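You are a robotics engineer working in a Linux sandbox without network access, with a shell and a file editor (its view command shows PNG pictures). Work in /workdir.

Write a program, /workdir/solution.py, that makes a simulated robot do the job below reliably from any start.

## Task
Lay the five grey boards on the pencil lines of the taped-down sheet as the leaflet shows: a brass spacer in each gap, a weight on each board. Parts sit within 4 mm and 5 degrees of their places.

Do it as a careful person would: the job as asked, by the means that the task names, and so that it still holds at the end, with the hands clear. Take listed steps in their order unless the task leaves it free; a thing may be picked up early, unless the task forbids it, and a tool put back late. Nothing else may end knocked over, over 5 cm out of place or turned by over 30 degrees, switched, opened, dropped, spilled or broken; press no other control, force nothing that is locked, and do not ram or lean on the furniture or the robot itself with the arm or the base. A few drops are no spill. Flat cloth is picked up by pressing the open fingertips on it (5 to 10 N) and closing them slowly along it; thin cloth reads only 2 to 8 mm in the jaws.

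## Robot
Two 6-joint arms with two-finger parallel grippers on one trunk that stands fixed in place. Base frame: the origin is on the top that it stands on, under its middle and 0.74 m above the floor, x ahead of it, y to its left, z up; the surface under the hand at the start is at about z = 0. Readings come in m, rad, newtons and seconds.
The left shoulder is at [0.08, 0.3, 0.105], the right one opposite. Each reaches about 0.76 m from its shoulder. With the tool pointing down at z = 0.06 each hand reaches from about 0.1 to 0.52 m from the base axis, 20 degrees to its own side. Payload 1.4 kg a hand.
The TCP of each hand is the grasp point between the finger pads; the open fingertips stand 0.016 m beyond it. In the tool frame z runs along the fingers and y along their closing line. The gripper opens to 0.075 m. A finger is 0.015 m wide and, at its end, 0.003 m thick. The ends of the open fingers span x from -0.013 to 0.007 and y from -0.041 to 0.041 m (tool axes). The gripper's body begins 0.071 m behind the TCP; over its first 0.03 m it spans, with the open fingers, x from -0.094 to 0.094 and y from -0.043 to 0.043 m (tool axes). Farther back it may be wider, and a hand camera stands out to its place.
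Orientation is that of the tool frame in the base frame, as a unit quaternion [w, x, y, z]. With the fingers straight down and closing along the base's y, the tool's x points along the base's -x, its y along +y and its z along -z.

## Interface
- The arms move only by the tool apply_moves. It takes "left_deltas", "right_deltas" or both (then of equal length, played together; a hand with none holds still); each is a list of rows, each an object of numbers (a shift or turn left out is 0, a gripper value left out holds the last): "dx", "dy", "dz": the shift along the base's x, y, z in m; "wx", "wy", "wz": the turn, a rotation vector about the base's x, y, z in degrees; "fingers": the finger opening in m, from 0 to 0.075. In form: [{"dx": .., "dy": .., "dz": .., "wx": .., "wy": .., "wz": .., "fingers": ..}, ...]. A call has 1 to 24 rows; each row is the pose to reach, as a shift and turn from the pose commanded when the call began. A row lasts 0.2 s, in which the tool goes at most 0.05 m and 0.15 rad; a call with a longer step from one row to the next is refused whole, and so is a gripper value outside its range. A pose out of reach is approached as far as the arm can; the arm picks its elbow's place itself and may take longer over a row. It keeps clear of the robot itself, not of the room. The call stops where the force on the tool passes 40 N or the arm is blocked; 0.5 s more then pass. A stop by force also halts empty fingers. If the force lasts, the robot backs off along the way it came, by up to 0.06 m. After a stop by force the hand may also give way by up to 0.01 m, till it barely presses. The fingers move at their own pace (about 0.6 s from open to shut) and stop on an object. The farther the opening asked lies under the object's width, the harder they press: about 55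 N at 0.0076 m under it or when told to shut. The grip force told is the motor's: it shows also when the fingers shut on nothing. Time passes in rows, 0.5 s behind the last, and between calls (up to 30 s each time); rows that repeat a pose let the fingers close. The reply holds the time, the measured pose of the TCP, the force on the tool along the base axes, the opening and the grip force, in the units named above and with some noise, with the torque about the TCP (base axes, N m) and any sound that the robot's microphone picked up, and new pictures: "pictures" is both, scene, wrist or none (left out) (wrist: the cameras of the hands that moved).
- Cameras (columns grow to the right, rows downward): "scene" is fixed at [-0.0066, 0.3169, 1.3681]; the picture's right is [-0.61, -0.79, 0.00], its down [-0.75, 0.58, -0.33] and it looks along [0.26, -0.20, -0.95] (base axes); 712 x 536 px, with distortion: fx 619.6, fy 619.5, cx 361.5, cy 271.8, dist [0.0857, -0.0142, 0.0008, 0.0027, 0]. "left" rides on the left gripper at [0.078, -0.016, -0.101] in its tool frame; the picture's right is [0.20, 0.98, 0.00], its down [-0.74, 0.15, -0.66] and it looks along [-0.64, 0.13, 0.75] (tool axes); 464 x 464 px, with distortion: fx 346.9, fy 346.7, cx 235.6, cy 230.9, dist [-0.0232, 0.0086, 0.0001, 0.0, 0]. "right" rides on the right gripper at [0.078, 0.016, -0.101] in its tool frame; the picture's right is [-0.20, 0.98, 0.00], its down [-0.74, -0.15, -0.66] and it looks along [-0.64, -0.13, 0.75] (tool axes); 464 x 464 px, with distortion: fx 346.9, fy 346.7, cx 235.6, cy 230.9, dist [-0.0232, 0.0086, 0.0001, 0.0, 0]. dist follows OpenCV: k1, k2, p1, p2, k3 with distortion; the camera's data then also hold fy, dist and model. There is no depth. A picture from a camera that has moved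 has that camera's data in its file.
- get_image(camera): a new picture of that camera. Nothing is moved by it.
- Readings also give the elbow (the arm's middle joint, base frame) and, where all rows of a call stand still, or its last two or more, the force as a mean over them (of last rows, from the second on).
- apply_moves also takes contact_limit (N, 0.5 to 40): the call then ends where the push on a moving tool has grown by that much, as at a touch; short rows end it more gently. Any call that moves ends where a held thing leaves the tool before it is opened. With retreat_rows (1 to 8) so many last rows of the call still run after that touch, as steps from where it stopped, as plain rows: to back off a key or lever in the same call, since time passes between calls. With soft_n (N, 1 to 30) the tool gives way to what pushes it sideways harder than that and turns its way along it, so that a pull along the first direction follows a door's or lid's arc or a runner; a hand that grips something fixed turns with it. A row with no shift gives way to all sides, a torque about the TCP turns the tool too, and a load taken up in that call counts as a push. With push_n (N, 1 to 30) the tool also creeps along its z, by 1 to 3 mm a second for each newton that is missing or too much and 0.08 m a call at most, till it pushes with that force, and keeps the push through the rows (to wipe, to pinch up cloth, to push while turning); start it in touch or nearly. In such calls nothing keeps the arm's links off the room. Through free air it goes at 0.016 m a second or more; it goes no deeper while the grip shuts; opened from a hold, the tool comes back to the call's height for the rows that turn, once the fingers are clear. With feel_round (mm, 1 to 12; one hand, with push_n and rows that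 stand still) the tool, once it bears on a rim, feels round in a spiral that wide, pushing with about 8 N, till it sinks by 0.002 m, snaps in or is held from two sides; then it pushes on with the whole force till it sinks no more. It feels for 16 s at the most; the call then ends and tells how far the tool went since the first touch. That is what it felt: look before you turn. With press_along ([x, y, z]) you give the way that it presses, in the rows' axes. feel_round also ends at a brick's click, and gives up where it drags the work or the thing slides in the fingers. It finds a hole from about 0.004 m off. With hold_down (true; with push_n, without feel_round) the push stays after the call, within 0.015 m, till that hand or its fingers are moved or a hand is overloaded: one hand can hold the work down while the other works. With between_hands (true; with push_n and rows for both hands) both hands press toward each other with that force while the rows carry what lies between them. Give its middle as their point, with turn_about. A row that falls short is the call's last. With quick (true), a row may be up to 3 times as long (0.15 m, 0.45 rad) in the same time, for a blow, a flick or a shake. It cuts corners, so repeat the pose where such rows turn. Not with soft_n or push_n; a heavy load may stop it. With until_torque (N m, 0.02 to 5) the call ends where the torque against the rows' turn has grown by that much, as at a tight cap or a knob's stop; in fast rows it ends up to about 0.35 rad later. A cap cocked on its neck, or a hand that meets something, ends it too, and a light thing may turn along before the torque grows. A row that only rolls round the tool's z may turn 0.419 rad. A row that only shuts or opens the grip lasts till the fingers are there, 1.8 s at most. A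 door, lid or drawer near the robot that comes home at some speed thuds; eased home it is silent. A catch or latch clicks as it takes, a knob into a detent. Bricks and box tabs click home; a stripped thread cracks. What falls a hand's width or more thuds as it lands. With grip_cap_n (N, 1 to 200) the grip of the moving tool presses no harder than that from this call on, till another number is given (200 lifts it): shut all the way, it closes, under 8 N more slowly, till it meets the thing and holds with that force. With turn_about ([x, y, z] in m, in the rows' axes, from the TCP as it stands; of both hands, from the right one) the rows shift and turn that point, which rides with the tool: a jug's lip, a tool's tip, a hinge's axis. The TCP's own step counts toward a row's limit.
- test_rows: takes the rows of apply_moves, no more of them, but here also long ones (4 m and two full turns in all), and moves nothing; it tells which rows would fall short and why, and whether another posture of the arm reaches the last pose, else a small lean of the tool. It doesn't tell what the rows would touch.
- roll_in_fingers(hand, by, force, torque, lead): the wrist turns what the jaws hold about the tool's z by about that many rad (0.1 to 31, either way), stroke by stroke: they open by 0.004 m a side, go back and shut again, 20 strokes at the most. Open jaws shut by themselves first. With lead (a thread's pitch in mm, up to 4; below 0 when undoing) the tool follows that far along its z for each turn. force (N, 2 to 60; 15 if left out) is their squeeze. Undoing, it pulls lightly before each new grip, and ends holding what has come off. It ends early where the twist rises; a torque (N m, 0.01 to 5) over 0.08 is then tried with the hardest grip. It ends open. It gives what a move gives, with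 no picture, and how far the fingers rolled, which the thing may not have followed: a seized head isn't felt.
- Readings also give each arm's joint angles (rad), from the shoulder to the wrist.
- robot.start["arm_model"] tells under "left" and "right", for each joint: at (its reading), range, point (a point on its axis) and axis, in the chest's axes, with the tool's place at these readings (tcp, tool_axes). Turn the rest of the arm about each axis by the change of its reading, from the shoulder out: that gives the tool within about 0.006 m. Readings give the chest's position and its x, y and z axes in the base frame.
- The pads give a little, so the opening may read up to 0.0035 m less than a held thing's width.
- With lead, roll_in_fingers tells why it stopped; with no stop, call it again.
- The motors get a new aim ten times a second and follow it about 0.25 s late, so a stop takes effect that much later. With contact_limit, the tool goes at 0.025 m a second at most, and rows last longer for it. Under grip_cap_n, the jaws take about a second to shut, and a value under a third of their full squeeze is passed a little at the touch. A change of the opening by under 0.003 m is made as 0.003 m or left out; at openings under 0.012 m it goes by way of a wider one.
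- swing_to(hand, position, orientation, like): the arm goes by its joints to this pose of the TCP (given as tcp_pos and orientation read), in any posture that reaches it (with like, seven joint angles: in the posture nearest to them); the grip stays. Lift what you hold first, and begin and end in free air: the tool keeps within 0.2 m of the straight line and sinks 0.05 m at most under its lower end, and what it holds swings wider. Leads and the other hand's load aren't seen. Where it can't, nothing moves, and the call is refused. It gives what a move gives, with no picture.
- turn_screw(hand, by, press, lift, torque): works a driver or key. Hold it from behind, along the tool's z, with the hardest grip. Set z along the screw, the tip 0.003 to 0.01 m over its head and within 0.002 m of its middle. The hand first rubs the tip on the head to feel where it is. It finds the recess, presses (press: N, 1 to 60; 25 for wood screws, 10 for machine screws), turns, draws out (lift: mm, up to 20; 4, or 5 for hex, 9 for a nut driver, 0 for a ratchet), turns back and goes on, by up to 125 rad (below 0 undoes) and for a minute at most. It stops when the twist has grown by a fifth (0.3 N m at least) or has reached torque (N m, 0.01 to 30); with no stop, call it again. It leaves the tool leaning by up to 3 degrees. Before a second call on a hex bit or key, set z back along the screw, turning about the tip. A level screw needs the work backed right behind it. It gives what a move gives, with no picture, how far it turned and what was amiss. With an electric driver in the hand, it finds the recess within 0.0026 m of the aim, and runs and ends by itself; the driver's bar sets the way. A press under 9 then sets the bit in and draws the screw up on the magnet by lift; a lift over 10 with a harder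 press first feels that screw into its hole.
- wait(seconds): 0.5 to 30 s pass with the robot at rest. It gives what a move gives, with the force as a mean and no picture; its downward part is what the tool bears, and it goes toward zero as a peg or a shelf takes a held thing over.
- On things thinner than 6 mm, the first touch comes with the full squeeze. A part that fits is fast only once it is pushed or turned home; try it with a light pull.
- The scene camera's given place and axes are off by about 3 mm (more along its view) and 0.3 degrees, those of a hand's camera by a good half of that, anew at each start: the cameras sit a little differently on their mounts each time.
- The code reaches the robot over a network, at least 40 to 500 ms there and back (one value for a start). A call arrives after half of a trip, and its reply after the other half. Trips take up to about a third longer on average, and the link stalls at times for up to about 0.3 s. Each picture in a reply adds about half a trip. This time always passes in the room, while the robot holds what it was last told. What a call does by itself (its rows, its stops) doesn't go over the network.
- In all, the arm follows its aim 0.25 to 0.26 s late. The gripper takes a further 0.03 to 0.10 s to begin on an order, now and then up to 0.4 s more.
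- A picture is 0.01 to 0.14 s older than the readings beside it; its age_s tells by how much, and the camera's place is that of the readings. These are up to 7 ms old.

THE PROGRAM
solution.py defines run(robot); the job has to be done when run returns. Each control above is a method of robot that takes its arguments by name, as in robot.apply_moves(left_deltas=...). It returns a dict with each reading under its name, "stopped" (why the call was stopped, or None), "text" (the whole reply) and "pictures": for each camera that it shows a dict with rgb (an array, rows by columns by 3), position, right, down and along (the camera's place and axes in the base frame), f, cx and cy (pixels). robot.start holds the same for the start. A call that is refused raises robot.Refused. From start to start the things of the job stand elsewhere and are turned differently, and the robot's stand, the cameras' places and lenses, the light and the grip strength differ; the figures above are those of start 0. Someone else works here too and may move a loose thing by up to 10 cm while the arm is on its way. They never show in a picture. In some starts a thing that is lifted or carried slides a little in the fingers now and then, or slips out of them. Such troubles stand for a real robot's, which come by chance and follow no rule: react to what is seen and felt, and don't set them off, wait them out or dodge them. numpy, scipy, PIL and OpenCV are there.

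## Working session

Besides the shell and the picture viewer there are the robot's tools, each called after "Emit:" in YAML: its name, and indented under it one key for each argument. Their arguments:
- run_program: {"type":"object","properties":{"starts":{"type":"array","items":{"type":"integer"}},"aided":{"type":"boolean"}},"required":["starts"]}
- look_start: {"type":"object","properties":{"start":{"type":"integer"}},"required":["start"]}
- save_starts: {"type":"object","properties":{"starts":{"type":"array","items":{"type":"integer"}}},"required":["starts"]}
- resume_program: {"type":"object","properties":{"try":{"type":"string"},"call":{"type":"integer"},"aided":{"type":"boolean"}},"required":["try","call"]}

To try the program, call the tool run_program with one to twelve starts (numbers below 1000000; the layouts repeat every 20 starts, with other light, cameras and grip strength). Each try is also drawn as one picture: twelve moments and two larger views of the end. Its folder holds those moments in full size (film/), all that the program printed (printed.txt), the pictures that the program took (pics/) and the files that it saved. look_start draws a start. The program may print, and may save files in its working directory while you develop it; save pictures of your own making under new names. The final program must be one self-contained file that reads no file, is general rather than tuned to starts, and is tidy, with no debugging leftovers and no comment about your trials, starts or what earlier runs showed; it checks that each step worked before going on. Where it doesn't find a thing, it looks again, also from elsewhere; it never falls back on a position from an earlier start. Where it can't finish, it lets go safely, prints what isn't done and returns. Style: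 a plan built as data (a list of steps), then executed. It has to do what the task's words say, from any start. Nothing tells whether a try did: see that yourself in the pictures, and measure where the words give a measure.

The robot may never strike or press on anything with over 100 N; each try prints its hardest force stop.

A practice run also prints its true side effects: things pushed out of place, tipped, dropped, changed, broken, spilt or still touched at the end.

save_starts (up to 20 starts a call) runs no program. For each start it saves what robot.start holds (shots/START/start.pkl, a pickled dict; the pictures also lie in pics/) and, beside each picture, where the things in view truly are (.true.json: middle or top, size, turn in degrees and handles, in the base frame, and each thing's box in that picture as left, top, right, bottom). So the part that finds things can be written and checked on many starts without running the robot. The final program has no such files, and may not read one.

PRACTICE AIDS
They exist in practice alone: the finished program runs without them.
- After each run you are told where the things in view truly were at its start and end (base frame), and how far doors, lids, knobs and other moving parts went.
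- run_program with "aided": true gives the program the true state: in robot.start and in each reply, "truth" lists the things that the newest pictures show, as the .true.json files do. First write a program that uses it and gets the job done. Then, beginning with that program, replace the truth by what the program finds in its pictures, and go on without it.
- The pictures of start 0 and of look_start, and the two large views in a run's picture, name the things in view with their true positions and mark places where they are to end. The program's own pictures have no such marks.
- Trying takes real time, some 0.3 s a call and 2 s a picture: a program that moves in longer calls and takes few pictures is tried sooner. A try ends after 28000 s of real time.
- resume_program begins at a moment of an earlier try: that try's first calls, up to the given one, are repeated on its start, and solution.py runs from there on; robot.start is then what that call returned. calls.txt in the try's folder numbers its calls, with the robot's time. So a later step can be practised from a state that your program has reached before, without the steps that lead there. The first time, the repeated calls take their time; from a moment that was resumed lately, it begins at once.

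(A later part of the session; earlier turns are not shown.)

```bash
cd /workdir && export OMP_NUM_THREADS=1 && python ev.py 050_start276 330 540 60 | cut -c1-230; python ev.py 050_start287 300 660 60 | cut -c1-230
```

```text
 l107(.89,4mm,1°) w11.5 p109(.81,1mm,1°) p110(.81,1mm,1°) put l111(.86,3mm,2°) => 0.65 [2.6 -0.9 0.0] [2.2 0.0 0.1]
354 spL: Lc4t28w12 l113(.85,2mm,1°) w11.5 p115(.85,2mm,1°) p116(.86,0mm,0°) put l117(.89,1mm,0°) => 0.20 [0.1 0.1 0.6] [-0.2 0.1 0.1]
379 spR: Rc6t27w12 l119(.85,1mm,1°) w11.5 p121(.83,1mm,1°) p122(.83,1mm,1°) put l123(.89,0mm,1°) => 0.52 [-0.0 0.4 -0.1] [-0.9 -0.3 0.3]
403 spN: Rc16t19w26 l125(.92,1mm,1°) w25.5 p127(.80,2mm,3°) p128(.81,2mm,1°) put l129(.90,0mm,2°) => 0.40 [0.3 -0.1 -0.1] [-2.3 0.3 0.7]
425 REVIEW stock14 flagged 5 7 8 10 13 l136(.81,1mm,1°) => 0.57 [0.0 1.9 0.1] [0.2 -0.4 0.1] l138(.84,1mm,0°) => 0.77 [-1.2 2.8 -0.1] [0.4 -0.0 0.1] l140(.85,1mm,1°) => 0.65 [0.1 2.2 -0.2] [-0.3 -0.5 -0.4] l142(.84,0mm,3°) => 0.63
526 smweF: Lc3t30w18 l164(.91,2mm,4°) w16.8 p166(.84,1mm,1°) p167(.80,1mm,0°)
 l97(.75,1mm,2°) w25.4 p99(.88,1mm,1°) p100(.86,0mm,0°) put l101(.89,2mm,2°) => 0.64 [1.2 1.0 0.2] [1.9 0.2 0.5]
321 spL: Lc8t0w12 l103(.91,5mm,2°) w11.5 p105(.72,3mm,1°) p106(.78,2mm,1°) put l107(.90,2mm,0°) => 0.50 [1.7 0.1 -0.2] [-0.1 -0.2 0.3]
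343 spR: Lc9t16w26 l109(.72,0mm,2°) w25.4 p111(.77,1mm,1°) p112(.73,1mm,1°) put l113(.89,1mm,4°) => 0.17 [-0.5 -0.8 -0.6] [-4.1 1.4 0.9]
364 spN: Rc29t36w12 l115(.85,4mm,0°) w11.5 p117(.78,1mm,0°) p118(.85,1mm,0°) put l119(.86,1mm,0°) => 0.10 [-0.1 0.5 0.5] [-0.2 0.1 0.1]
393 REVIEW stock14 flagged 7 10 11 12 l125(.83,1mm,0°) => 0.63 [-1.3 1.7 -0.0] [0.1 0.2 0.6] l127(.88,0mm,1°) => 0.73 [1.5 1.3 0.2] [1.1 0.3 0.5] l129(.85,1mm,3°) => 0.36 [1.3 -0.0 -1.1] [-1.2 -2.8 -0.1] l131(.91,0mm,1°) => 0.14 [
464 smweF: Lc2t15w18 l145(.58,2mm,5°) w16.8 p147(.75,1mm,1°) p148(.74,1mm,0°) put l149(.84,1mm,3°) => 0.18 [-0.1 -0.7 -0.0] [0.1 -0.1 -3.1]
487 smweL: Lc2t20w18 l151(.92,2mm,1°) w16.8 p153(.80,1mm,1°) p154(.82,0mm,0°) put l155(.83,1mm,4°) => 0.35 [0.5 -1.4 -0.0] [-0.4 0.1 3.9]
508 smweR: Rc2t20w18 l157(.90,1mm,6°) w16.8 p159(.78,0mm,1°) p160(.80,0mm,0°) put l161(.81,1mm,1°) => 0.35 [-0.3 -1.3 -0.1] [0.1 0.2 -1.2]
530 smweN: Rc3t30w18 l163(.92,1mm,3°) w16.8 p165(.77,2mm,2°) p166(.80,1mm,1°) put l167(.71,1mm,1°) => 0.24 [0.2 0.9 -0.0] [-0.1 -0.1 -0.8]
557 REVIEW stock14 flagged 10 l173(.88,1mm,1°) => 0.84 [2.9 0.6 -0.0] [1.0 -0.1 0.2]
569 spF: Lc11t29w26 l175(.88,1mm,1°) w25.4 p177(.89,1mm,0°) p178(.86,0mm,0°) put l179(.89,1mm,1°) => 0.54 [-0.7 0.9 0.5] [0.8 -0.2 -0.0]
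592 REVIEW stock14 flagged 12 10 l185(.89,0mm,1°) => 0.57 [-0.8 1.0 0.4] [0.9 -0.7 -0.2] l187(.89,0mm,1°) => 0.33 [-1.3 -0.4 -0.2] [0.2 -0.3 0.4] l189(.77,1mm,1°) pushL[100]t0 l191(.87,1mm,0°) => 0.53 [0.8 1.5 0.1] [-0.2 0.1 -0.1]
632 REVIEW stock14 flagged 12 10 l199(.87,1mm,2°) => 0.63 [-1.3 1.0 0.8] [1.4 -0.3 0.0] l201(.89,0mm,0°) => 0.31 [-1.2 -0.5 0.0] [0.5 -0.2 0.3] !PRINT All steps are done. END 203 views
```

```bash
cd /workdir && cat src/p1_geometry.py src/p2_arm.py
```

```text
"""Lay out the five boards of a box on the pencil lines, with spacers and weights.

The arms are first calibrated on the pencil lines, the table is surveyed with the hand
cameras, and then the leaflet's steps (see PLAN) are done and checked one by one.
All lengths are in metres and all poses are 4 x 4 matrices in the table's frame.
"""
import copy
import itertools
from collections import Counter
from contextlib import suppress
from dataclasses import dataclass
from functools import cached_property

import cv2
import numpy as np
from scipy import ndimage
from scipy.spatial import KDTree
from scipy.spatial.transform import Rotation

X, Y, Z = np.eye(3)
DEG, MM = np.pi / 180, 1e-3
DOWN = np.diag([-1.0, 1.0, -1.0])


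class Trouble(Exception):
    """Something did not work as it was meant to."""


class NoWay(Trouble):
    """A move was not begun, as it would touch something."""


class Missing(Trouble):
    """A thing was sought all over the table in vain."""


MISHAPS = (Trouble, ValueError, IndexError, cv2.error)  # odd pictures can upset the reckoning


# ---------------------------------------------------------------- poses

def turn(vector):
    """Rotation matrices of rotation vectors."""
    vector = np.array(vector, float)
    return Rotation.from_rotvec(vector.reshape(-1, 3)).as_matrix().reshape(vector.shape + (3,))


def about(axis, angle):
    return turn(np.multiply.outer(angle, axis))


def pose(rotation=np.eye(3), place=(0, 0, 0)):
    place = np.asarray(place, float)
    result = np.zeros(np.broadcast_shapes(rotation.shape[:-2], place.shape[:-1]) + (4, 4))
    result[..., :3, :3], result[..., :3, 3], result[..., 3, 3] = rotation, place, 1
    return result


def shift(*place):
    return pose(place=place[0] if len(place) == 1 else place)


def inverse(frame):
    return np.linalg.inv(frame)


def carried(frame, points):
    """Points given in a frame, in the axes that the frame is given in."""
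    return np.asarray(points) @ np.swapaxes(frame[..., :3, :3], -1, -2) + (
        frame[:3, 3] if frame.ndim == 2 else frame[..., None, :3, 3])


def difference(to, start):
    """Turn and shift (six numbers) that lead from one pose to another."""
    rotation = to[..., :3, :3] @ np.swapaxes(start[..., :3, :3], -1, -2)
    vector = Rotation.from_matrix(rotation.reshape(-1, 3, 3)).as_rotvec()
    return np.concatenate([vector.reshape(rotation.shape[:-1]),
                           to[..., :3, 3] - start[..., :3, 3]], axis=-1)


def nudged(frame, step):
    """The pose after a turn about its own origin and a shift."""
    return pose(turn(step[..., :3]) @ frame[..., :3, :3], frame[..., :3, 3] + step[..., 3:])


def line(start, end, step):
    """Poses that lead straight from one to another, at most a step apart."""
    way = difference(end, start)
    count = int(max(length(way[3:]) / step, length(way[:3]) / (5 * step))) + 1
    return nudged(start, np.outer(np.arange(1, count + 1) / count, way))


def turned(frame, pivot, rotation):
    """The pose after a turn about a point."""
    return shift(pivot) @ pose(rotation) @ shift(-pivot) @ frame


def length(vector):
    return np.linalg.norm(vector, axis=-1)


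def unit(vector):
    return vector / (length(vector)[..., None] + 1e-12)


def from_segment(points, start, end):
    """How far points lie from a straight stretch."""
    way = end - start
    share = np.clip(((points - start) * way).sum(-1) / length(way) ** 2, 0, 1)
    return length(points - start - share[..., None] * way)


def grid(*axes):
    """All combinations of the given values, one in a row."""
    return np.stack(np.meshgrid(*axes, indexing="ij"), axis=-1).reshape(-1, len(axes))


# ---------------------------------------------------------------- the arms

JOINT_LOW = np.array([-2.583, -1.536, 0.3, -1.536, 0.035, -2.059])
JOINT_HIGH = np.array([3.019, 2.059, 3.054, 1.536, 3.107, 2.059])
SHOULDER = np.array([0.02, 0, 0.105])
UPPER_ARM, FOREARM, WRIST_LINK = 0.264, np.array([0.245, 0, 0.06]), 0.074
WRIST_TO_TCP = np.array([0.044, 0, 0.1663])
LINK_MASSES = (1.4, 1.0, 0.45, 0.4, 0.7)
WIDEST = 0.075
HOME = np.array([0, 25, 75, 80, 90, 0]) * DEG  # here the readings tell the true place of the tool

# Ways in which the true arm differs from its readings: usual value and spread.
ARM_ERRORS = {
    "offset": (np.zeros(6), np.array([1, 0.5, 0.5, 2.5, 2, 3.5]) * DEG),
    "flex": (np.array([0, 0.045, 0.11, 0.2, 0.13, 0]) * DEG,
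             np.array([0.001, 0.03, 0.04, 0.1, 0.1, 0.1]) * DEG),
    "play": (np.array([0, 0.18, 0, 0.03, 0.1, 0.04]) * DEG,
             np.array([0.001, 0.1, 0.05, 0.06, 0.06, 0.05]) * DEG),
    "lag": (np.array([-0.07, 0, -0.01, -0.02, 0, -0.035]) * DEG, np.full(6, 0.03 * DEG)),
    "stand": (np.array([-0.1 * DEG, -0.7 * DEG, 0, 0, 0, 0]),
              np.array([0.3 * DEG, 0.45 * DEG, 0.01 * DEG, 7 * MM, 7 * MM, 3 * MM])),
    "mount": (np.zeros(6), np.array([0.18 * DEG] * 3 + [1.5 * MM, 1.5 * MM, 2.2 * MM])),
}
USUAL_ERRORS, ERROR_SPREAD = (np.array(column) for column in zip(*ARM_ERRORS.values()))
SIGHTING_NOISE = np.array([0.12 * DEG] * 3 + [0.45 * MM] * 3)
# How far (rad) a joint's aim leads before the joint breaks loose, and its N m per rad.
STICTION = np.array([3, 7, 6, 4.5, 5, 7]) * 1e-3
STIFFNESS = np.array([80, 80, 80, 10, 10, 10])


def forward(side, joints):
    """Tool pose, joint places and joint axes of an arm, reckoned from its foot."""
    swing = about(Z, -side * joints[..., 0])
    pitches = np.cumsum(joints[..., 1:4] - [0, np.pi / 2, np.pi / 2], axis=-1)
    upper, fore, link = (swing @ about(Y, pitches[..., i]) for i in range(3))
    shoulder = swing @ SHOULDER
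    elbow = shoulder + UPPER_ARM * upper[..., 2]
    knuckle = elbow + fore @ FOREARM
    wrist = knuckle - WRIST_LINK * link[..., 2]
    hand = (link @ about(X, side * (joints[..., 4] - np.pi / 2))
            @ about(Z, side * joints[..., 5]) @ DOWN)
    places = np.stack([shoulder, shoulder, elbow, knuckle, wrist, wrist], axis=-2)
    axes = np.stack([-side * swing[..., 2], swing[..., 1], swing[..., 1], swing[..., 1],
                     side * link[..., 0], -side * hand[..., 2]], axis=-2)
    return pose(hand, wrist + hand @ WRIST_TO_TCP), places, axes


def backward(side, tool):
    """Joint angles for tool poses, and how much stretch of the arm they leave."""
    wrist = tool[..., :3, 3] - tool[..., :3, :3] @ WRIST_TO_TCP - SHOULDER[2] * Z
    bearing = np.arctan2(wrist[..., 1], wrist[..., 0])
    hand = about(Z, -bearing) @ tool[..., :3, :3] @ DOWN
    pitch = np.arctan2(hand[..., 0, 2], hand[..., 2, 2])
    out = length(wrist[..., :2]) - SHOULDER[0] + WRIST_LINK * np.sin(pitch)
    up = wrist[..., 2] + WRIST_LINK * np.cos(pitch)
    span, a, b = np.hypot(out, up), UPPER_ARM, length(FOREARM)
    shoulder = np.arctan2(out, up) - np.arccos(
        np.clip((a * a + span * span - b * b) / (2 * a * span), -1, 1))
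    elbow = np.arctan2(FOREARM[2], FOREARM[0]) + np.arccos(
        np.clip((span * span - a * a - b * b) / (2 * a * b), -1, 1))
    joints = np.stack([-side * bearing, shoulder, elbow, pitch + np.pi - shoulder - elbow,
                       np.pi / 2 - side * np.arcsin(np.clip(hand[..., 1, 2], -1, 1)),
                       side * np.arctan2(hand[..., 1, 0], hand[..., 1, 1])], axis=-1)
    return joints, a + b - span


def bent(side, joints, bend):
    """The joints after a change, of 0.15 rad at most, that moves the tool as `bend` would."""
    target, change = bend @ forward(side, joints)[0], 0
    for _ in range(3):
        tool, places, axes = forward(side, joints + change)
        slopes = np.concatenate([axes, np.cross(axes, tool[..., None, :3, 3] - places)], axis=-1)
        normal = slopes @ np.swapaxes(slopes, -1, -2) + 1e-4 * np.eye(6)
        change += np.linalg.solve(normal, slopes @ difference(target, tool)[..., None])[..., 0]
        change *= 0.15 / np.maximum(np.abs(change).max(-1, keepdims=True), 0.15)
    return joints + change


def gravity_torques(side, joints, load):
    tool, places, axes = forward(side, joints)
    middles = [(places[..., i, :] + places[..., i + 1, :]) / 2 for i in (1, 2, 3)]
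    middles += [places[..., 4, :], places[..., 5, :] + tool[..., :3, :3] @ [0.012, 0, 0.07],
                tool[..., :3, 3]]
    torques = np.zeros(joints.shape)
    for last, (mass, middle) in enumerate(zip(LINK_MASSES + (load,), middles), start=2):
        moment = np.cross(middle[..., None, :] - places, -9.81 * mass * Z)
        torques[..., :last] += (moment * axes).sum(-1)[..., :last]
    return torques


def camera_pose(picture):
    axes = np.array([picture["right"], picture["down"], picture["along"]]).T
    return pose(Rotation.from_matrix(axes).as_matrix(), picture["position"])


class Arm:
    """One arm. It takes and gives true poses, and makes up for the friction in its joints."""

    def __init__(self, robot, name):
        self.robot, self.name = robot, name
        self.side = 1 if name == "left" else -1
        self.foot = shift(0.06, 0.3 * self.side, 0)
        self.errors, self.sightings = USUAL_ERRORS.copy(), []
        self.doubt = np.diag(ERROR_SPREAD.ravel() ** 2)
        self.trim = np.zeros(6)
        self.holding = self.held = None  # a thing, and its pose in the tool frame
        self.white = self.sight = None  # the paper's colour in its pictures, and their free field
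        self.read(robot.start)
        self.nominal_mount = (inverse(self.foot @ forward(self.side, self.joints)[0])
                              @ camera_pose(robot.start["pictures"][name]))

    def read(self, reply, aim=None):
        w, x, y, z = reply[self.name + "_orientation"]
        tool = pose(Rotation.from_quat([x, y, z, w]).as_matrix(), reply[self.name + "_tcp_pos"])
        self.aim, self.width = aim, reply[self.name + "_width"]
        self.note(tool)

    def note(self, reading):
        """Take in the tool's pose as the motors tell it."""
        self.joints = backward(self.side, inverse(self.foot) @ reading)[0]
        self.aim = self.joints if self.aim is None else self.aim
        self.tool = self.tool_at(self.joints, self.aim - self.joints)
        if self.holding:
            self.holding.pose = self.tool @ self.held

    @property
    def load(self):
        return self.holding.kind.mass if self.holding else 0.0

    # From readings to true poses and back.

    def true_joints(self, joints, push, errors):
        """Where the joints truly stand at some readings; `push` is how far their aims lead."""
        offset, flex, play, lag, stand = errors[:5]

        def slackened(joints, load):
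            torques = gravity_torques(self.side, joints, load)
            return joints + offset + flex * torques + play * np.tanh(torques / 0.05)

        lean = pose(turn(stand[:3]))
        back = forward(self.side, HOME)[0] - lean @ forward(self.side, slackened(HOME, 0))[0]
        return bent(self.side, slackened(joints, self.load) + lag * np.tanh(push / 1e-3),
                    shift(back[:3, 3]) @ lean)

    def stand(self, errors):
        return shift(errors[4, 3:]) @ self.foot

    def tool_at(self, joints, push=0.0, errors=None):
        errors = self.errors if errors is None else errors
        return self.stand(errors) @ forward(self.side, self.true_joints(joints, push, errors))[0]

    def mount(self, errors=None):
        """The camera's pose in the tool frame."""
        return nudged(self.nominal_mount, (self.errors if errors is None else errors)[5])

    def solve(self, tool):
        """Joint readings for true tool poses, and how far (rad) each keeps from a limit."""
        def leeway(joints):
            return np.minimum(joints - JOINT_LOW, JOINT_HIGH - joints).min(-1)

        true, stretch = backward(self.side, inverse(self.stand(self.errors)) @ tool)
        joints = true - self.errors[0]
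        near = (stretch > 0) & (leeway(joints) > -0.2)
        for _ in range(4 * near.any()):
            joints[near] += true[near] - self.true_joints(joints[near], 0.0, self.errors)
        return joints, np.minimum(leeway(joints), 8 * stretch)

    def camera_at(self, joints, push, errors):
        return self.tool_at(joints, push, errors) @ self.mount(errors)

    def calibrate(self, camera):
        """Take in that the camera is now seen to have this true pose."""
        self.sightings.append((self.joints, self.aim - self.joints, camera))
        joints, pushes, cameras = (np.array(column) for column in zip(*self.sightings))
        ahead = shift(0, 0, 0.15)

        def misfit(scaled):
            errors = USUAL_ERRORS + scaled.reshape(-1, 6) * ERROR_SPREAD
            reckoned = self.camera_at(joints, pushes, errors)
            return (difference(reckoned @ ahead, cameras @ ahead) / SIGHTING_NOISE).ravel()

        scaled = ((self.errors - USUAL_ERRORS) / ERROR_SPREAD).ravel()
        ones = np.eye(scaled.size)
        for _ in range(3):
            now = misfit(scaled)
            slopes = np.array([misfit(scaled + 1e-3 * one) - now for one in ones]).T / 1e-3
            weights = 1 / (1 + (now / 3) ** 2) if len(joints) > 5 else np.ones(now.size)
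            certainty = slopes.T * weights @ slopes + ones
            scaled = scaled - np.linalg.solve(certainty, slopes.T * weights @ now + scaled)
        self.errors = USUAL_ERRORS + scaled.reshape(-1, 6) * ERROR_SPREAD
        self.doubt = np.linalg.inv(certainty) * np.outer(ERROR_SPREAD, ERROR_SPREAD)
        self.tool = self.tool_at(self.joints, self.aim - self.joints)

    # Moving.

    def send(self, aims, fingers=None, step=0.04, **options):
        """Command the joints through these aims, in rows that are short enough."""
        rows, last = [], self.aim
        for aim in aims:
            for count in itertools.count(1):
                part = np.linspace(last, aim, count + 1)
                tools = forward(self.side, part)[0]
                steps = difference(tools[1:], tools[:-1])
                if length(steps[:, 3:]).max() < step and length(steps[:, :3]).max() < 0.14:
                    break
            rows += list(part[1:])
            last = aim
        for first in range(0, len(rows), 24):
            part = np.array(rows[first:first + 24])
            steps = difference(forward(self.side, part)[0], forward(self.side, self.aim)[0])
            names = ("wx", "wy", "wz", "dx", "dy", "dz")
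            deltas = [dict(zip(names, (row / ([DEG] * 3 + [1] * 3)).tolist())) for row in steps]
            if fingers is not None:
                deltas = [dict(row, fingers=float(fingers)) for row in deltas]
            try:
                reply = self.robot.apply_moves(**{self.name + "_deltas": deltas}, **options)
            except self.robot.Refused as refusal:
                raise Trouble(f"a move of the {self.name} arm was refused ({refusal})") from None
            stopped = reply["stopped"] or ("out of reach" in reply["text"] and "out of reach")
            self.read(reply, None if stopped else part[-1])
            if stopped:
                raise Trouble(f"the {self.name} arm stopped short ({stopped})")

    def sag(self, joints):
        """How far the joints' aims have to lead to bear the load."""
        empty, laden = (gravity_torques(self.side, joints, load) for load in (0, self.load))
        return (empty - laden) / STIFFNESS + self.trim

    def follow(self, path, **options):
        """Pass through joint readings; each joint's aim leads by its friction."""
        path = np.array(path)
        leads = STICTION / 2 * np.tanh(np.diff(path, axis=0, prepend=[self.joints]) / 2e-3)
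        self.send(path + leads + self.sag(path), **options)

    def postures(self, tools):
        """Joint readings that reach tool poses, or very nearly so."""
        joints, room = self.solve(np.asarray(tools))
        if room.min() < -0.02:
            raise Trouble(f"the {self.name} arm cannot reach there")
        return np.clip(joints, JOINT_LOW + 0.005, JOINT_HIGH - 0.005)

    def glide(self, tool, step=0.012, **options):
        """Move the tool in a straight line."""
        self.follow(self.postures(line(self.tool, tool, step)), **options)

    def ease(self, tools, shake=1.8, rest=8, **options):
        """Move through poses while a fading shake keeps the joints from sticking."""
        path = self.postures([*tools, *[tools[-1]] * rest])
        rows = np.arange(len(path))
        sizes = np.interp(rows - len(path), [-rest - 2, -2, -1], [shake, 0.5, 0])
        shakes = np.outer(sizes * (-1) ** rows, STICTION * [1, 1, 1, -1, 1, 1])
        self.send(path + shakes + self.sag(path), **options)

    def settle(self, tool, within=1.5 * MM, **options):
        """Come to rest at a pose in free air, and learn what the aims need for that."""
        for _ in range(4):
            self.ease(line(self.tool, tool, 0.008), **options)
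            miss = length(difference(tool, self.tool)[3:])
            if miss < 0.012:
                lack = self.postures(tool) - self.joints
                self.trim = np.clip(self.trim + 0.6 * lack, -0.03, 0.03)
            if miss < within:
                break
        if miss > within + 4 * MM:
            self.trim = np.zeros(6)
            raise Trouble(f"the {self.name} hand is held up by something")

    def grip(self, fingers, **options):
        self.send([self.aim] * 2, fingers=fingers, **options)

    def relax(self):
        """Stop pressing on whatever the tool touches."""
        self.send([self.joints + self.trim])

    def find_aim(self):
        """After a mishap the aim is in doubt: it is where the arm comes to rest in free air."""
        self.trim = np.zeros(6)
        self.ease([self.tool_at(self.aim)])
        self.aim = self.joints
```

```bash
cd /workdir && cat src/p3_room.py
```

```text
# ---------------------------------------------------------------- shapes

@dataclass
class Solid:
    """An upright box or cylinder in a thing's frame; `size` is x, y (or diameter) and height."""
    size: tuple
    bottom: float = 0.0
    round: bool = False
    stuff: str = ""
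    bevel: float = 0.0

    @cached_property
    def corners(self):
        x, y, height = self.size
        ring = (about(Z, np.arange(24) * 15 * DEG) @ X * x / 2 if self.round
                else grid([-x / 2, x / 2], [-y / 2, y / 2], [0]))
        return np.vstack([ring + self.bottom * Z, ring + (self.bottom + height) * Z])

    @cached_property
    def kernel(self):
        """The corners of what is left when the surface is taken off as deep as the bevel."""
        size = np.array(self.size) - 2 * self.bevel
        return Solid(size, self.bottom + self.bevel, self.round).corners

    def distance(self, points):
        beyond = np.abs(points - (self.bottom + self.size[2] / 2) * Z) - np.array(self.size) / 2
        if self.round:
            beyond[..., :2] = (length(points[..., :2]) - self.size[0] / 2)[..., None] - [0, 1]
        return length(np.maximum(beyond, 0)) + np.minimum(beyond.max(-1), 0)


# Cross-sections of a finger: tool z, inner and outer face (from the pad), back and front edge.
FINGER = np.array([[16, 0, 3.2, -7.5, 6.5], [-13, 0.5, 8.5, -25, 6.5],
                   [-50, 3, 27, -68, 6], [-66, 4, 28, -88, 6]]) * MM
# Balls round the rest of the left hand, which the right one mirrors: tool x, y, z and radius.
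HAND_BALLS = np.vstack([
    grid([-0.079, -0.056, -0.032, -0.009], np.linspace(-0.035, 0.035, 4), [-0.083], [0.016]),
    grid([-0.044], [0], [-0.115, -0.145, -0.175], [0.036]),
    [[0.02, 0, -0.112, 0.02], [0.05, -0.008, -0.112, 0.02], [0.083, -0.018, -0.108, 0.024]]])


def fingertips(tool, width):
    """The corners of the two fingertips."""
    outer = width / 2 + FINGER[0, 2]
    return carried(tool, grid(FINGER[0, 3:], [-outer, outer], FINGER[0, :1]))


def finger_hulls(width):
    """Corners of convex pieces that make up the two fingers."""
    for sign in (-1, 1):
        sections = [grid([back, front], sign * (width / 2 + np.array([inner, outer])), [z])
                    for z, inner, outer, back, front in FINGER]
        yield from (np.vstack(pair) for pair in zip(sections, sections[1:]))


def hand_balls(side, width, stations=(16, 7, -3, -13, -25, -37, -50, -66)):
    """Balls (x, y, z, radius) on the hand; the farther from the tips, the more margin."""
    balls = [HAND_BALLS * [1, side, 1, 1]]
    for z in np.array(stations) * MM:
        inner, outer, back, front = (np.interp(-z, -FINGER[:, 0], c) for c in FINGER.T[1:])
        across = np.linspace(back, front, int((front - back) / 0.016) + 2)
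        faces = width / 2 + np.array([inner, outer])
        balls.append(grid(across, np.r_[-faces, faces], [z], [0.04 * (FINGER[0, 0] - z)]))
    return np.vstack(balls)


def own_gap(arm, joints, balls):
    """How far balls on a hand keep from the shoulder and the upper arm that carry it."""
    tools, places, _ = forward(arm.side, joints)
    points, shoulder, elbow = carried(tools, balls[:, :3]), places[:, None, 1], places[:, None, 2]
    away = np.minimum(from_segment(points, shoulder, elbow) - 0.032,
                      length(points - shoulder) - 0.045)
    return (away - balls[:, 3]).min(1)


def balls_on(hulls):
    """Points (x, y, z, 0) on the corners of hulls and midway between them."""
    corners = [hull[::len(hull) // 16 + 1] for hull in hulls]
    points = np.vstack([(hull[:, None] + hull)[np.triu_indices(len(hull))] / 2 for hull in corners])
    cells = np.unique(np.rint(points / 0.012), axis=0, return_index=True)[1]
    return np.c_[points[cells], np.zeros(len(cells))]


# ---------------------------------------------------------------- the room

SHEET_HEIGHT, PAPER, MAT = 0.012, 0.29, 0.32
MAT_BLOCK = Solid((MAT, MAT, 0.1), -0.1)
# The table's edges as seen from the sheet; walls and shelves may stand at the far and left ones.
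TABLE_NEAR, TABLE_FAR, TABLE_LEFT = -0.44, 0.375, 0.55
WALL_BLOCK = Solid((2, 2, 2), -1)
STAND_POST = Solid((0.08, 0.08, 1.4), round=True)
ARM_BASE = [Solid((0.1, 0.1, 0.14), round=True), Solid((0.085, 0.205, 0.035))]
CELL, ROOM_CORNER, ROOM_CELLS = 0.01, np.array([-0.15, -0.75, 0.055]), (105, 151, 30)
LOW_CLUTTER, TALL_CLUTTER = 0.13, 0.3
SURE = 6.0  # a cell with so many votes for being free stays free
FIXTURES = 0.04  # holders and racks up to this high may stand anywhere on the table
TOUCH = 1000


class Room:
    """What the arms have to keep clear of: known things, and space not yet seen to be free."""

    def __init__(self, sheet, arms, white=None):
        self.sheet, self.things = sheet, []
        self.mat = [carried(sheet, rectangle(MAT, MAT))]  # its hull
        self.places = []  # things as they are to lie in the end
        self.snags = np.zeros((0, 3))  # where the fingers have failed to take hold
        self.white = white  # the paper's colour in the scene camera's pictures
        self.fixed = [(sheet, MAT_BLOCK), (np.eye(4), STAND_POST)]
        self.fixed += [(sheet @ shift(TABLE_FAR + 1, 0, 0), WALL_BLOCK),
                       (sheet @ shift(0, TABLE_LEFT + 1.02, 0), WALL_BLOCK)]
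        self.fixed += [(arm.foot, solid) for arm in arms for solid in ARM_BASE]
        cells = ROOM_CORNER + CELL * grid(*map(np.arange, ROOM_CELLS))
        beyond = carried(inverse(sheet), cells)[:, 0] > MAT / 2
        low = cells[:, 2] < np.where(beyond, TALL_CLUTTER, LOW_CLUTTER)
        self.votes = np.where(low & (self.ground(cells) == 0), 0, SURE).reshape(ROOM_CELLS)

    def ground(self, points):
        """The height of the table or the sheet under points."""
        local = carried(inverse(self.sheet), points)
        return SHEET_HEIGHT * (np.abs(local[..., :2]).max(-1) < MAT / 2)

    @property
    def doubtful(self):
        return ROOM_CORNER + CELL * np.argwhere(self.votes < SURE)

    def vote(self, free):
        """Count votes for or against each doubtful cell's being free."""
        self.votes[self.votes < SURE] += free
        self.__dict__.pop("depth", None)

    @cached_property
    def depth(self):
        """How deep each cell lies in unseen space (below zero: how far from it); none floats."""
        full = np.logical_and.accumulate(self.votes <= 0, axis=2)
        return CELL * np.where(full, ndimage.distance_transform_edt(full) - 0.5,
                               0.5 - ndimage.distance_transform_edt(~full))

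    def clearance(self, points, ignore=None):
        """How far points keep from the table and from all that is known."""
        solids = self.fixed + [(thing.pose, solid) for thing in self.things
                               if thing is not ignore for solid in thing.kind.solids]
        least = points[..., 2].copy()
        low, high = points.min(-2), points.max(-2)
        for frame, solid in solids:
            place = frame[:3, 3]
            near = length(place - np.clip(place, low, high)) < length(solid.size) + 0.06
            away = solid.distance(carried(inverse(frame), points[near]))
            least[near] = np.minimum(least[near], away)
        return least

    def intrusion(self, points, radii):
        """How far sets of balls reach into unseen space, with a margin."""
        cells = np.moveaxis((points - ROOM_CORNER) / CELL, -1, 0)
        depth = ndimage.map_coordinates(self.depth, cells, order=1, mode="nearest")
        under = np.maximum(ROOM_CORNER[2] - 0.03 - points[..., 2], 0)
        return np.maximum(depth - under + radii + 0.006, 0).max(-1)

    def risk(self, arm, joints, width, load=(), ignore=None, margin=0.02, floor=0.0):
        """A cost for each of some postures; it is over TOUCH where the arm would touch."""
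        balls = np.vstack([hand_balls(arm.side, width), *load])
        tools, places, axes = forward(arm.side, arm.true_joints(joints, 0.0, arm.errors))
        places = carried(arm.stand(arm.errors), places)
        elbow, knuckle, wrist = (places[:, None, i] for i in (2, 3, 4))
        links = np.hstack([knuckle + np.linspace(0, 1, 6)[:, None] * (elbow - knuckle),
                           wrist + 0.07 * arm.side * axes[:, None, 4]])
        points = np.hstack([carried(arm.stand(arm.errors) @ tools, balls[:, :3]), links])
        depths, radii = np.vstack([balls[:, 2:], [[-1, 0.04]] * 7]).T
        other_arm = carried(arm.foot, forward(arm.side, rest_posture(arm))[1][1:3]) * [1, -1, 1]
        berths = radii + np.where(depths < -0.15, 0.075, 0.05)
        other_gap = (from_segment(points, *other_arm) - berths).min(1)
        away, tips = self.clearance(points, ignore) - radii, depths > -0.02
        gaps = np.stack([away[:, tips].min(1) / (0.4 * margin), away[:, ~tips].min(1) / margin,
                         np.minimum(own_gap(arm, joints, balls) / 0.04, other_gap / 0.05)])
        lowest = np.maximum(floor, FIXTURES * (depths < -0.045) * (self.ground(points) == 0))
        lowness = np.maximum(lowest + radii - points[..., 2], 0).max(1)
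        inward = 0.135 - length((wrist[:, 0] - arm.foot[:3, 3])[:, :2])  # there it errs the most
        return ([20, 20, 40] @ np.clip(1 - gaps, 0, 2) ** 2 + TOUCH * (gaps.min(0) < 0)
                + 1000 * (self.intrusion(points, radii) + lowness) + 200 * inward.clip(0))


# ---------------------------------------------------------------- ways through the room

TUCKED = np.array([-32, 114, 84, 90, 0]) * DEG  # drawn in like this, an arm swings past the post
CARRY_HEIGHT = 0.072


def shifted(arm, joints, rise, tilt, back):
    """Postures, with their leeway, in which the tool is raised, tilted out and drawn back."""
    tool = arm.tool_at(joints)
    out = unit((tool[:3, 3] - arm.foot[:3, 3]) * [1, 1, 0])
    steps = np.hstack([np.outer(tilt, np.cross(out, Z)), np.outer(rise, Z) - np.outer(back, out)])
    return arm.solve(nudged(tool, steps))


def raised(arm, joints, rise):
    """A posture above this one; the tool tilts and draws in or out as far as the arm demands."""
    tilt, back = grid(np.arange(0, 61, 6) * DEG, np.arange(-4, 8) * 0.02).T
    postures, slack = shifted(arm, joints, rise, tilt, back)
    cramp = np.maximum(0.02 - own_gap(arm, postures, hand_balls(arm.side, arm.width)), 0)
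    costs = tilt + 8 * np.abs(back) + 40 * cramp + 100 * (slack < 0.05)
    return postures[costs.argmin()] if slack.max() > 0.05 else joints


def stations(corners, step):
    """Postures along a path, so far apart at the most."""
    return np.vstack([np.linspace(a, b, int(np.abs(b - a).max() / step) + 2)
                      for a, b in zip(corners, corners[1:])])


def lowered(room, arm, corners, width, load):
    """A path near this one on which the load is carried low, so that a fall would be short."""
    def height(joints):
        return carried(arm.tool_at(joints), load[:, :3])[..., 2].min(-1) - CARRY_HEIGHT

    first, last = (raised(arm, end, max(-height(end), 0)) for end in corners[[0, -1]])
    totals, paths = np.zeros(1), np.array([[corners[0], first]])
    rise, tilt, back = grid((0, 0.012, 0.03, 0.06), np.arange(-3, 3) * 12 * DEG,
                            np.arange(-3, 5) * 0.03).T
    for joints in stations(corners, 0.15)[1:-1]:
        postures, slack = shifted(arm, joints, rise - height(joints), tilt, back)
        postures = np.vstack([joints, postures[slack > 0.05]])
        risks = room.risk(arm, postures, width, load, arm.holding, 0.03, CARRY_HEIGHT - 0.004)
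        costs = totals + length(postures[:, None] - paths[:, -1]) ** 2
        totals = costs.min(1) + height(postures) + risks / 30
        paths = np.hstack([paths[costs.argmin(1)], postures[:, None]])
    best = (totals + length(last - paths[:, -1]) ** 2).argmin()
    return np.vstack([paths[best], last, corners[-1]])


def best_way(room, arm, goal, width):
    """The lowest clear path of joint readings to a posture, and its cost."""
    load = balls_on(arm.holding.hulls(inverse(arm.tool))) if arm.holding else ()
    ends = np.array([arm.joints, goal])
    heights = arm.tool_at(ends)[:, 2, 3]

    def risk(joints):
        return room.risk(arm, joints, width, load, arm.holding, floor=0.05)

    def rate(corners):
        """A path's greatest risk beyond what its ends bring with them, and its mean risk."""
        samples = stations(corners, 0.04)
        risks, excused = risk(samples), np.exp(-(length(samples[:, None] - ends) / 0.25) ** 4)
        return np.maximum(risks - (excused * risks[[0, -1]]).max(1), 0).max(), risks.mean()

    options = []
    for level in (0, 0.085, 0.115, 0.15, 0.2, 0.26, 0.33):
        if level and level <= heights.min():
            continue
        above = [raised(arm, joints, level - height) if level > height else joints
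                 for joints, height in zip(ends, heights)]
        for detour in ([], [rest_posture(arm, 20 * DEG)], [[end[0], *TUCKED] for end in ends]):
            corners = np.array([ends[0], above[0], *detour, above[1], goal])
            excess, mean = rate(corners)
            options.append((excess + mean + 10 * level + 5 * len(detour), corners))
            if excess < 5:
                break
        if options[-1][0] < 10 * level + 1:
            break
    cost, corners = min(options, key=lambda option: option[0])
    if arm.holding and sum(rate(low := lowered(room, arm, corners, width, load))) < cost + 2:
        corners = low
    return cost, corners[1:][length(np.diff(corners, axis=0)) > 0]


def travel(room, arm, goal, fingers=None):
    cost, path = best_way(room, arm, goal, max(arm.width, fingers or 0))
    if cost > 0.9 * TOUCH:
        raise NoWay(f"the {arm.name} arm has no clear way")
    if len(path):
        arm.trim = arm.trim / 2
        arm.follow(path, fingers=fingers)


def rest_posture(arm, bearing=75 * DEG):
    """The arm drawn in, with the hand high and turned out to its own side."""
    outward = about(Z, bearing * arm.side)
    tool = pose(outward @ about(Y, -25 * DEG) @ DOWN, outward @ [0.2, 0, 0.23])
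    return backward(arm.side, tool)[0]
```

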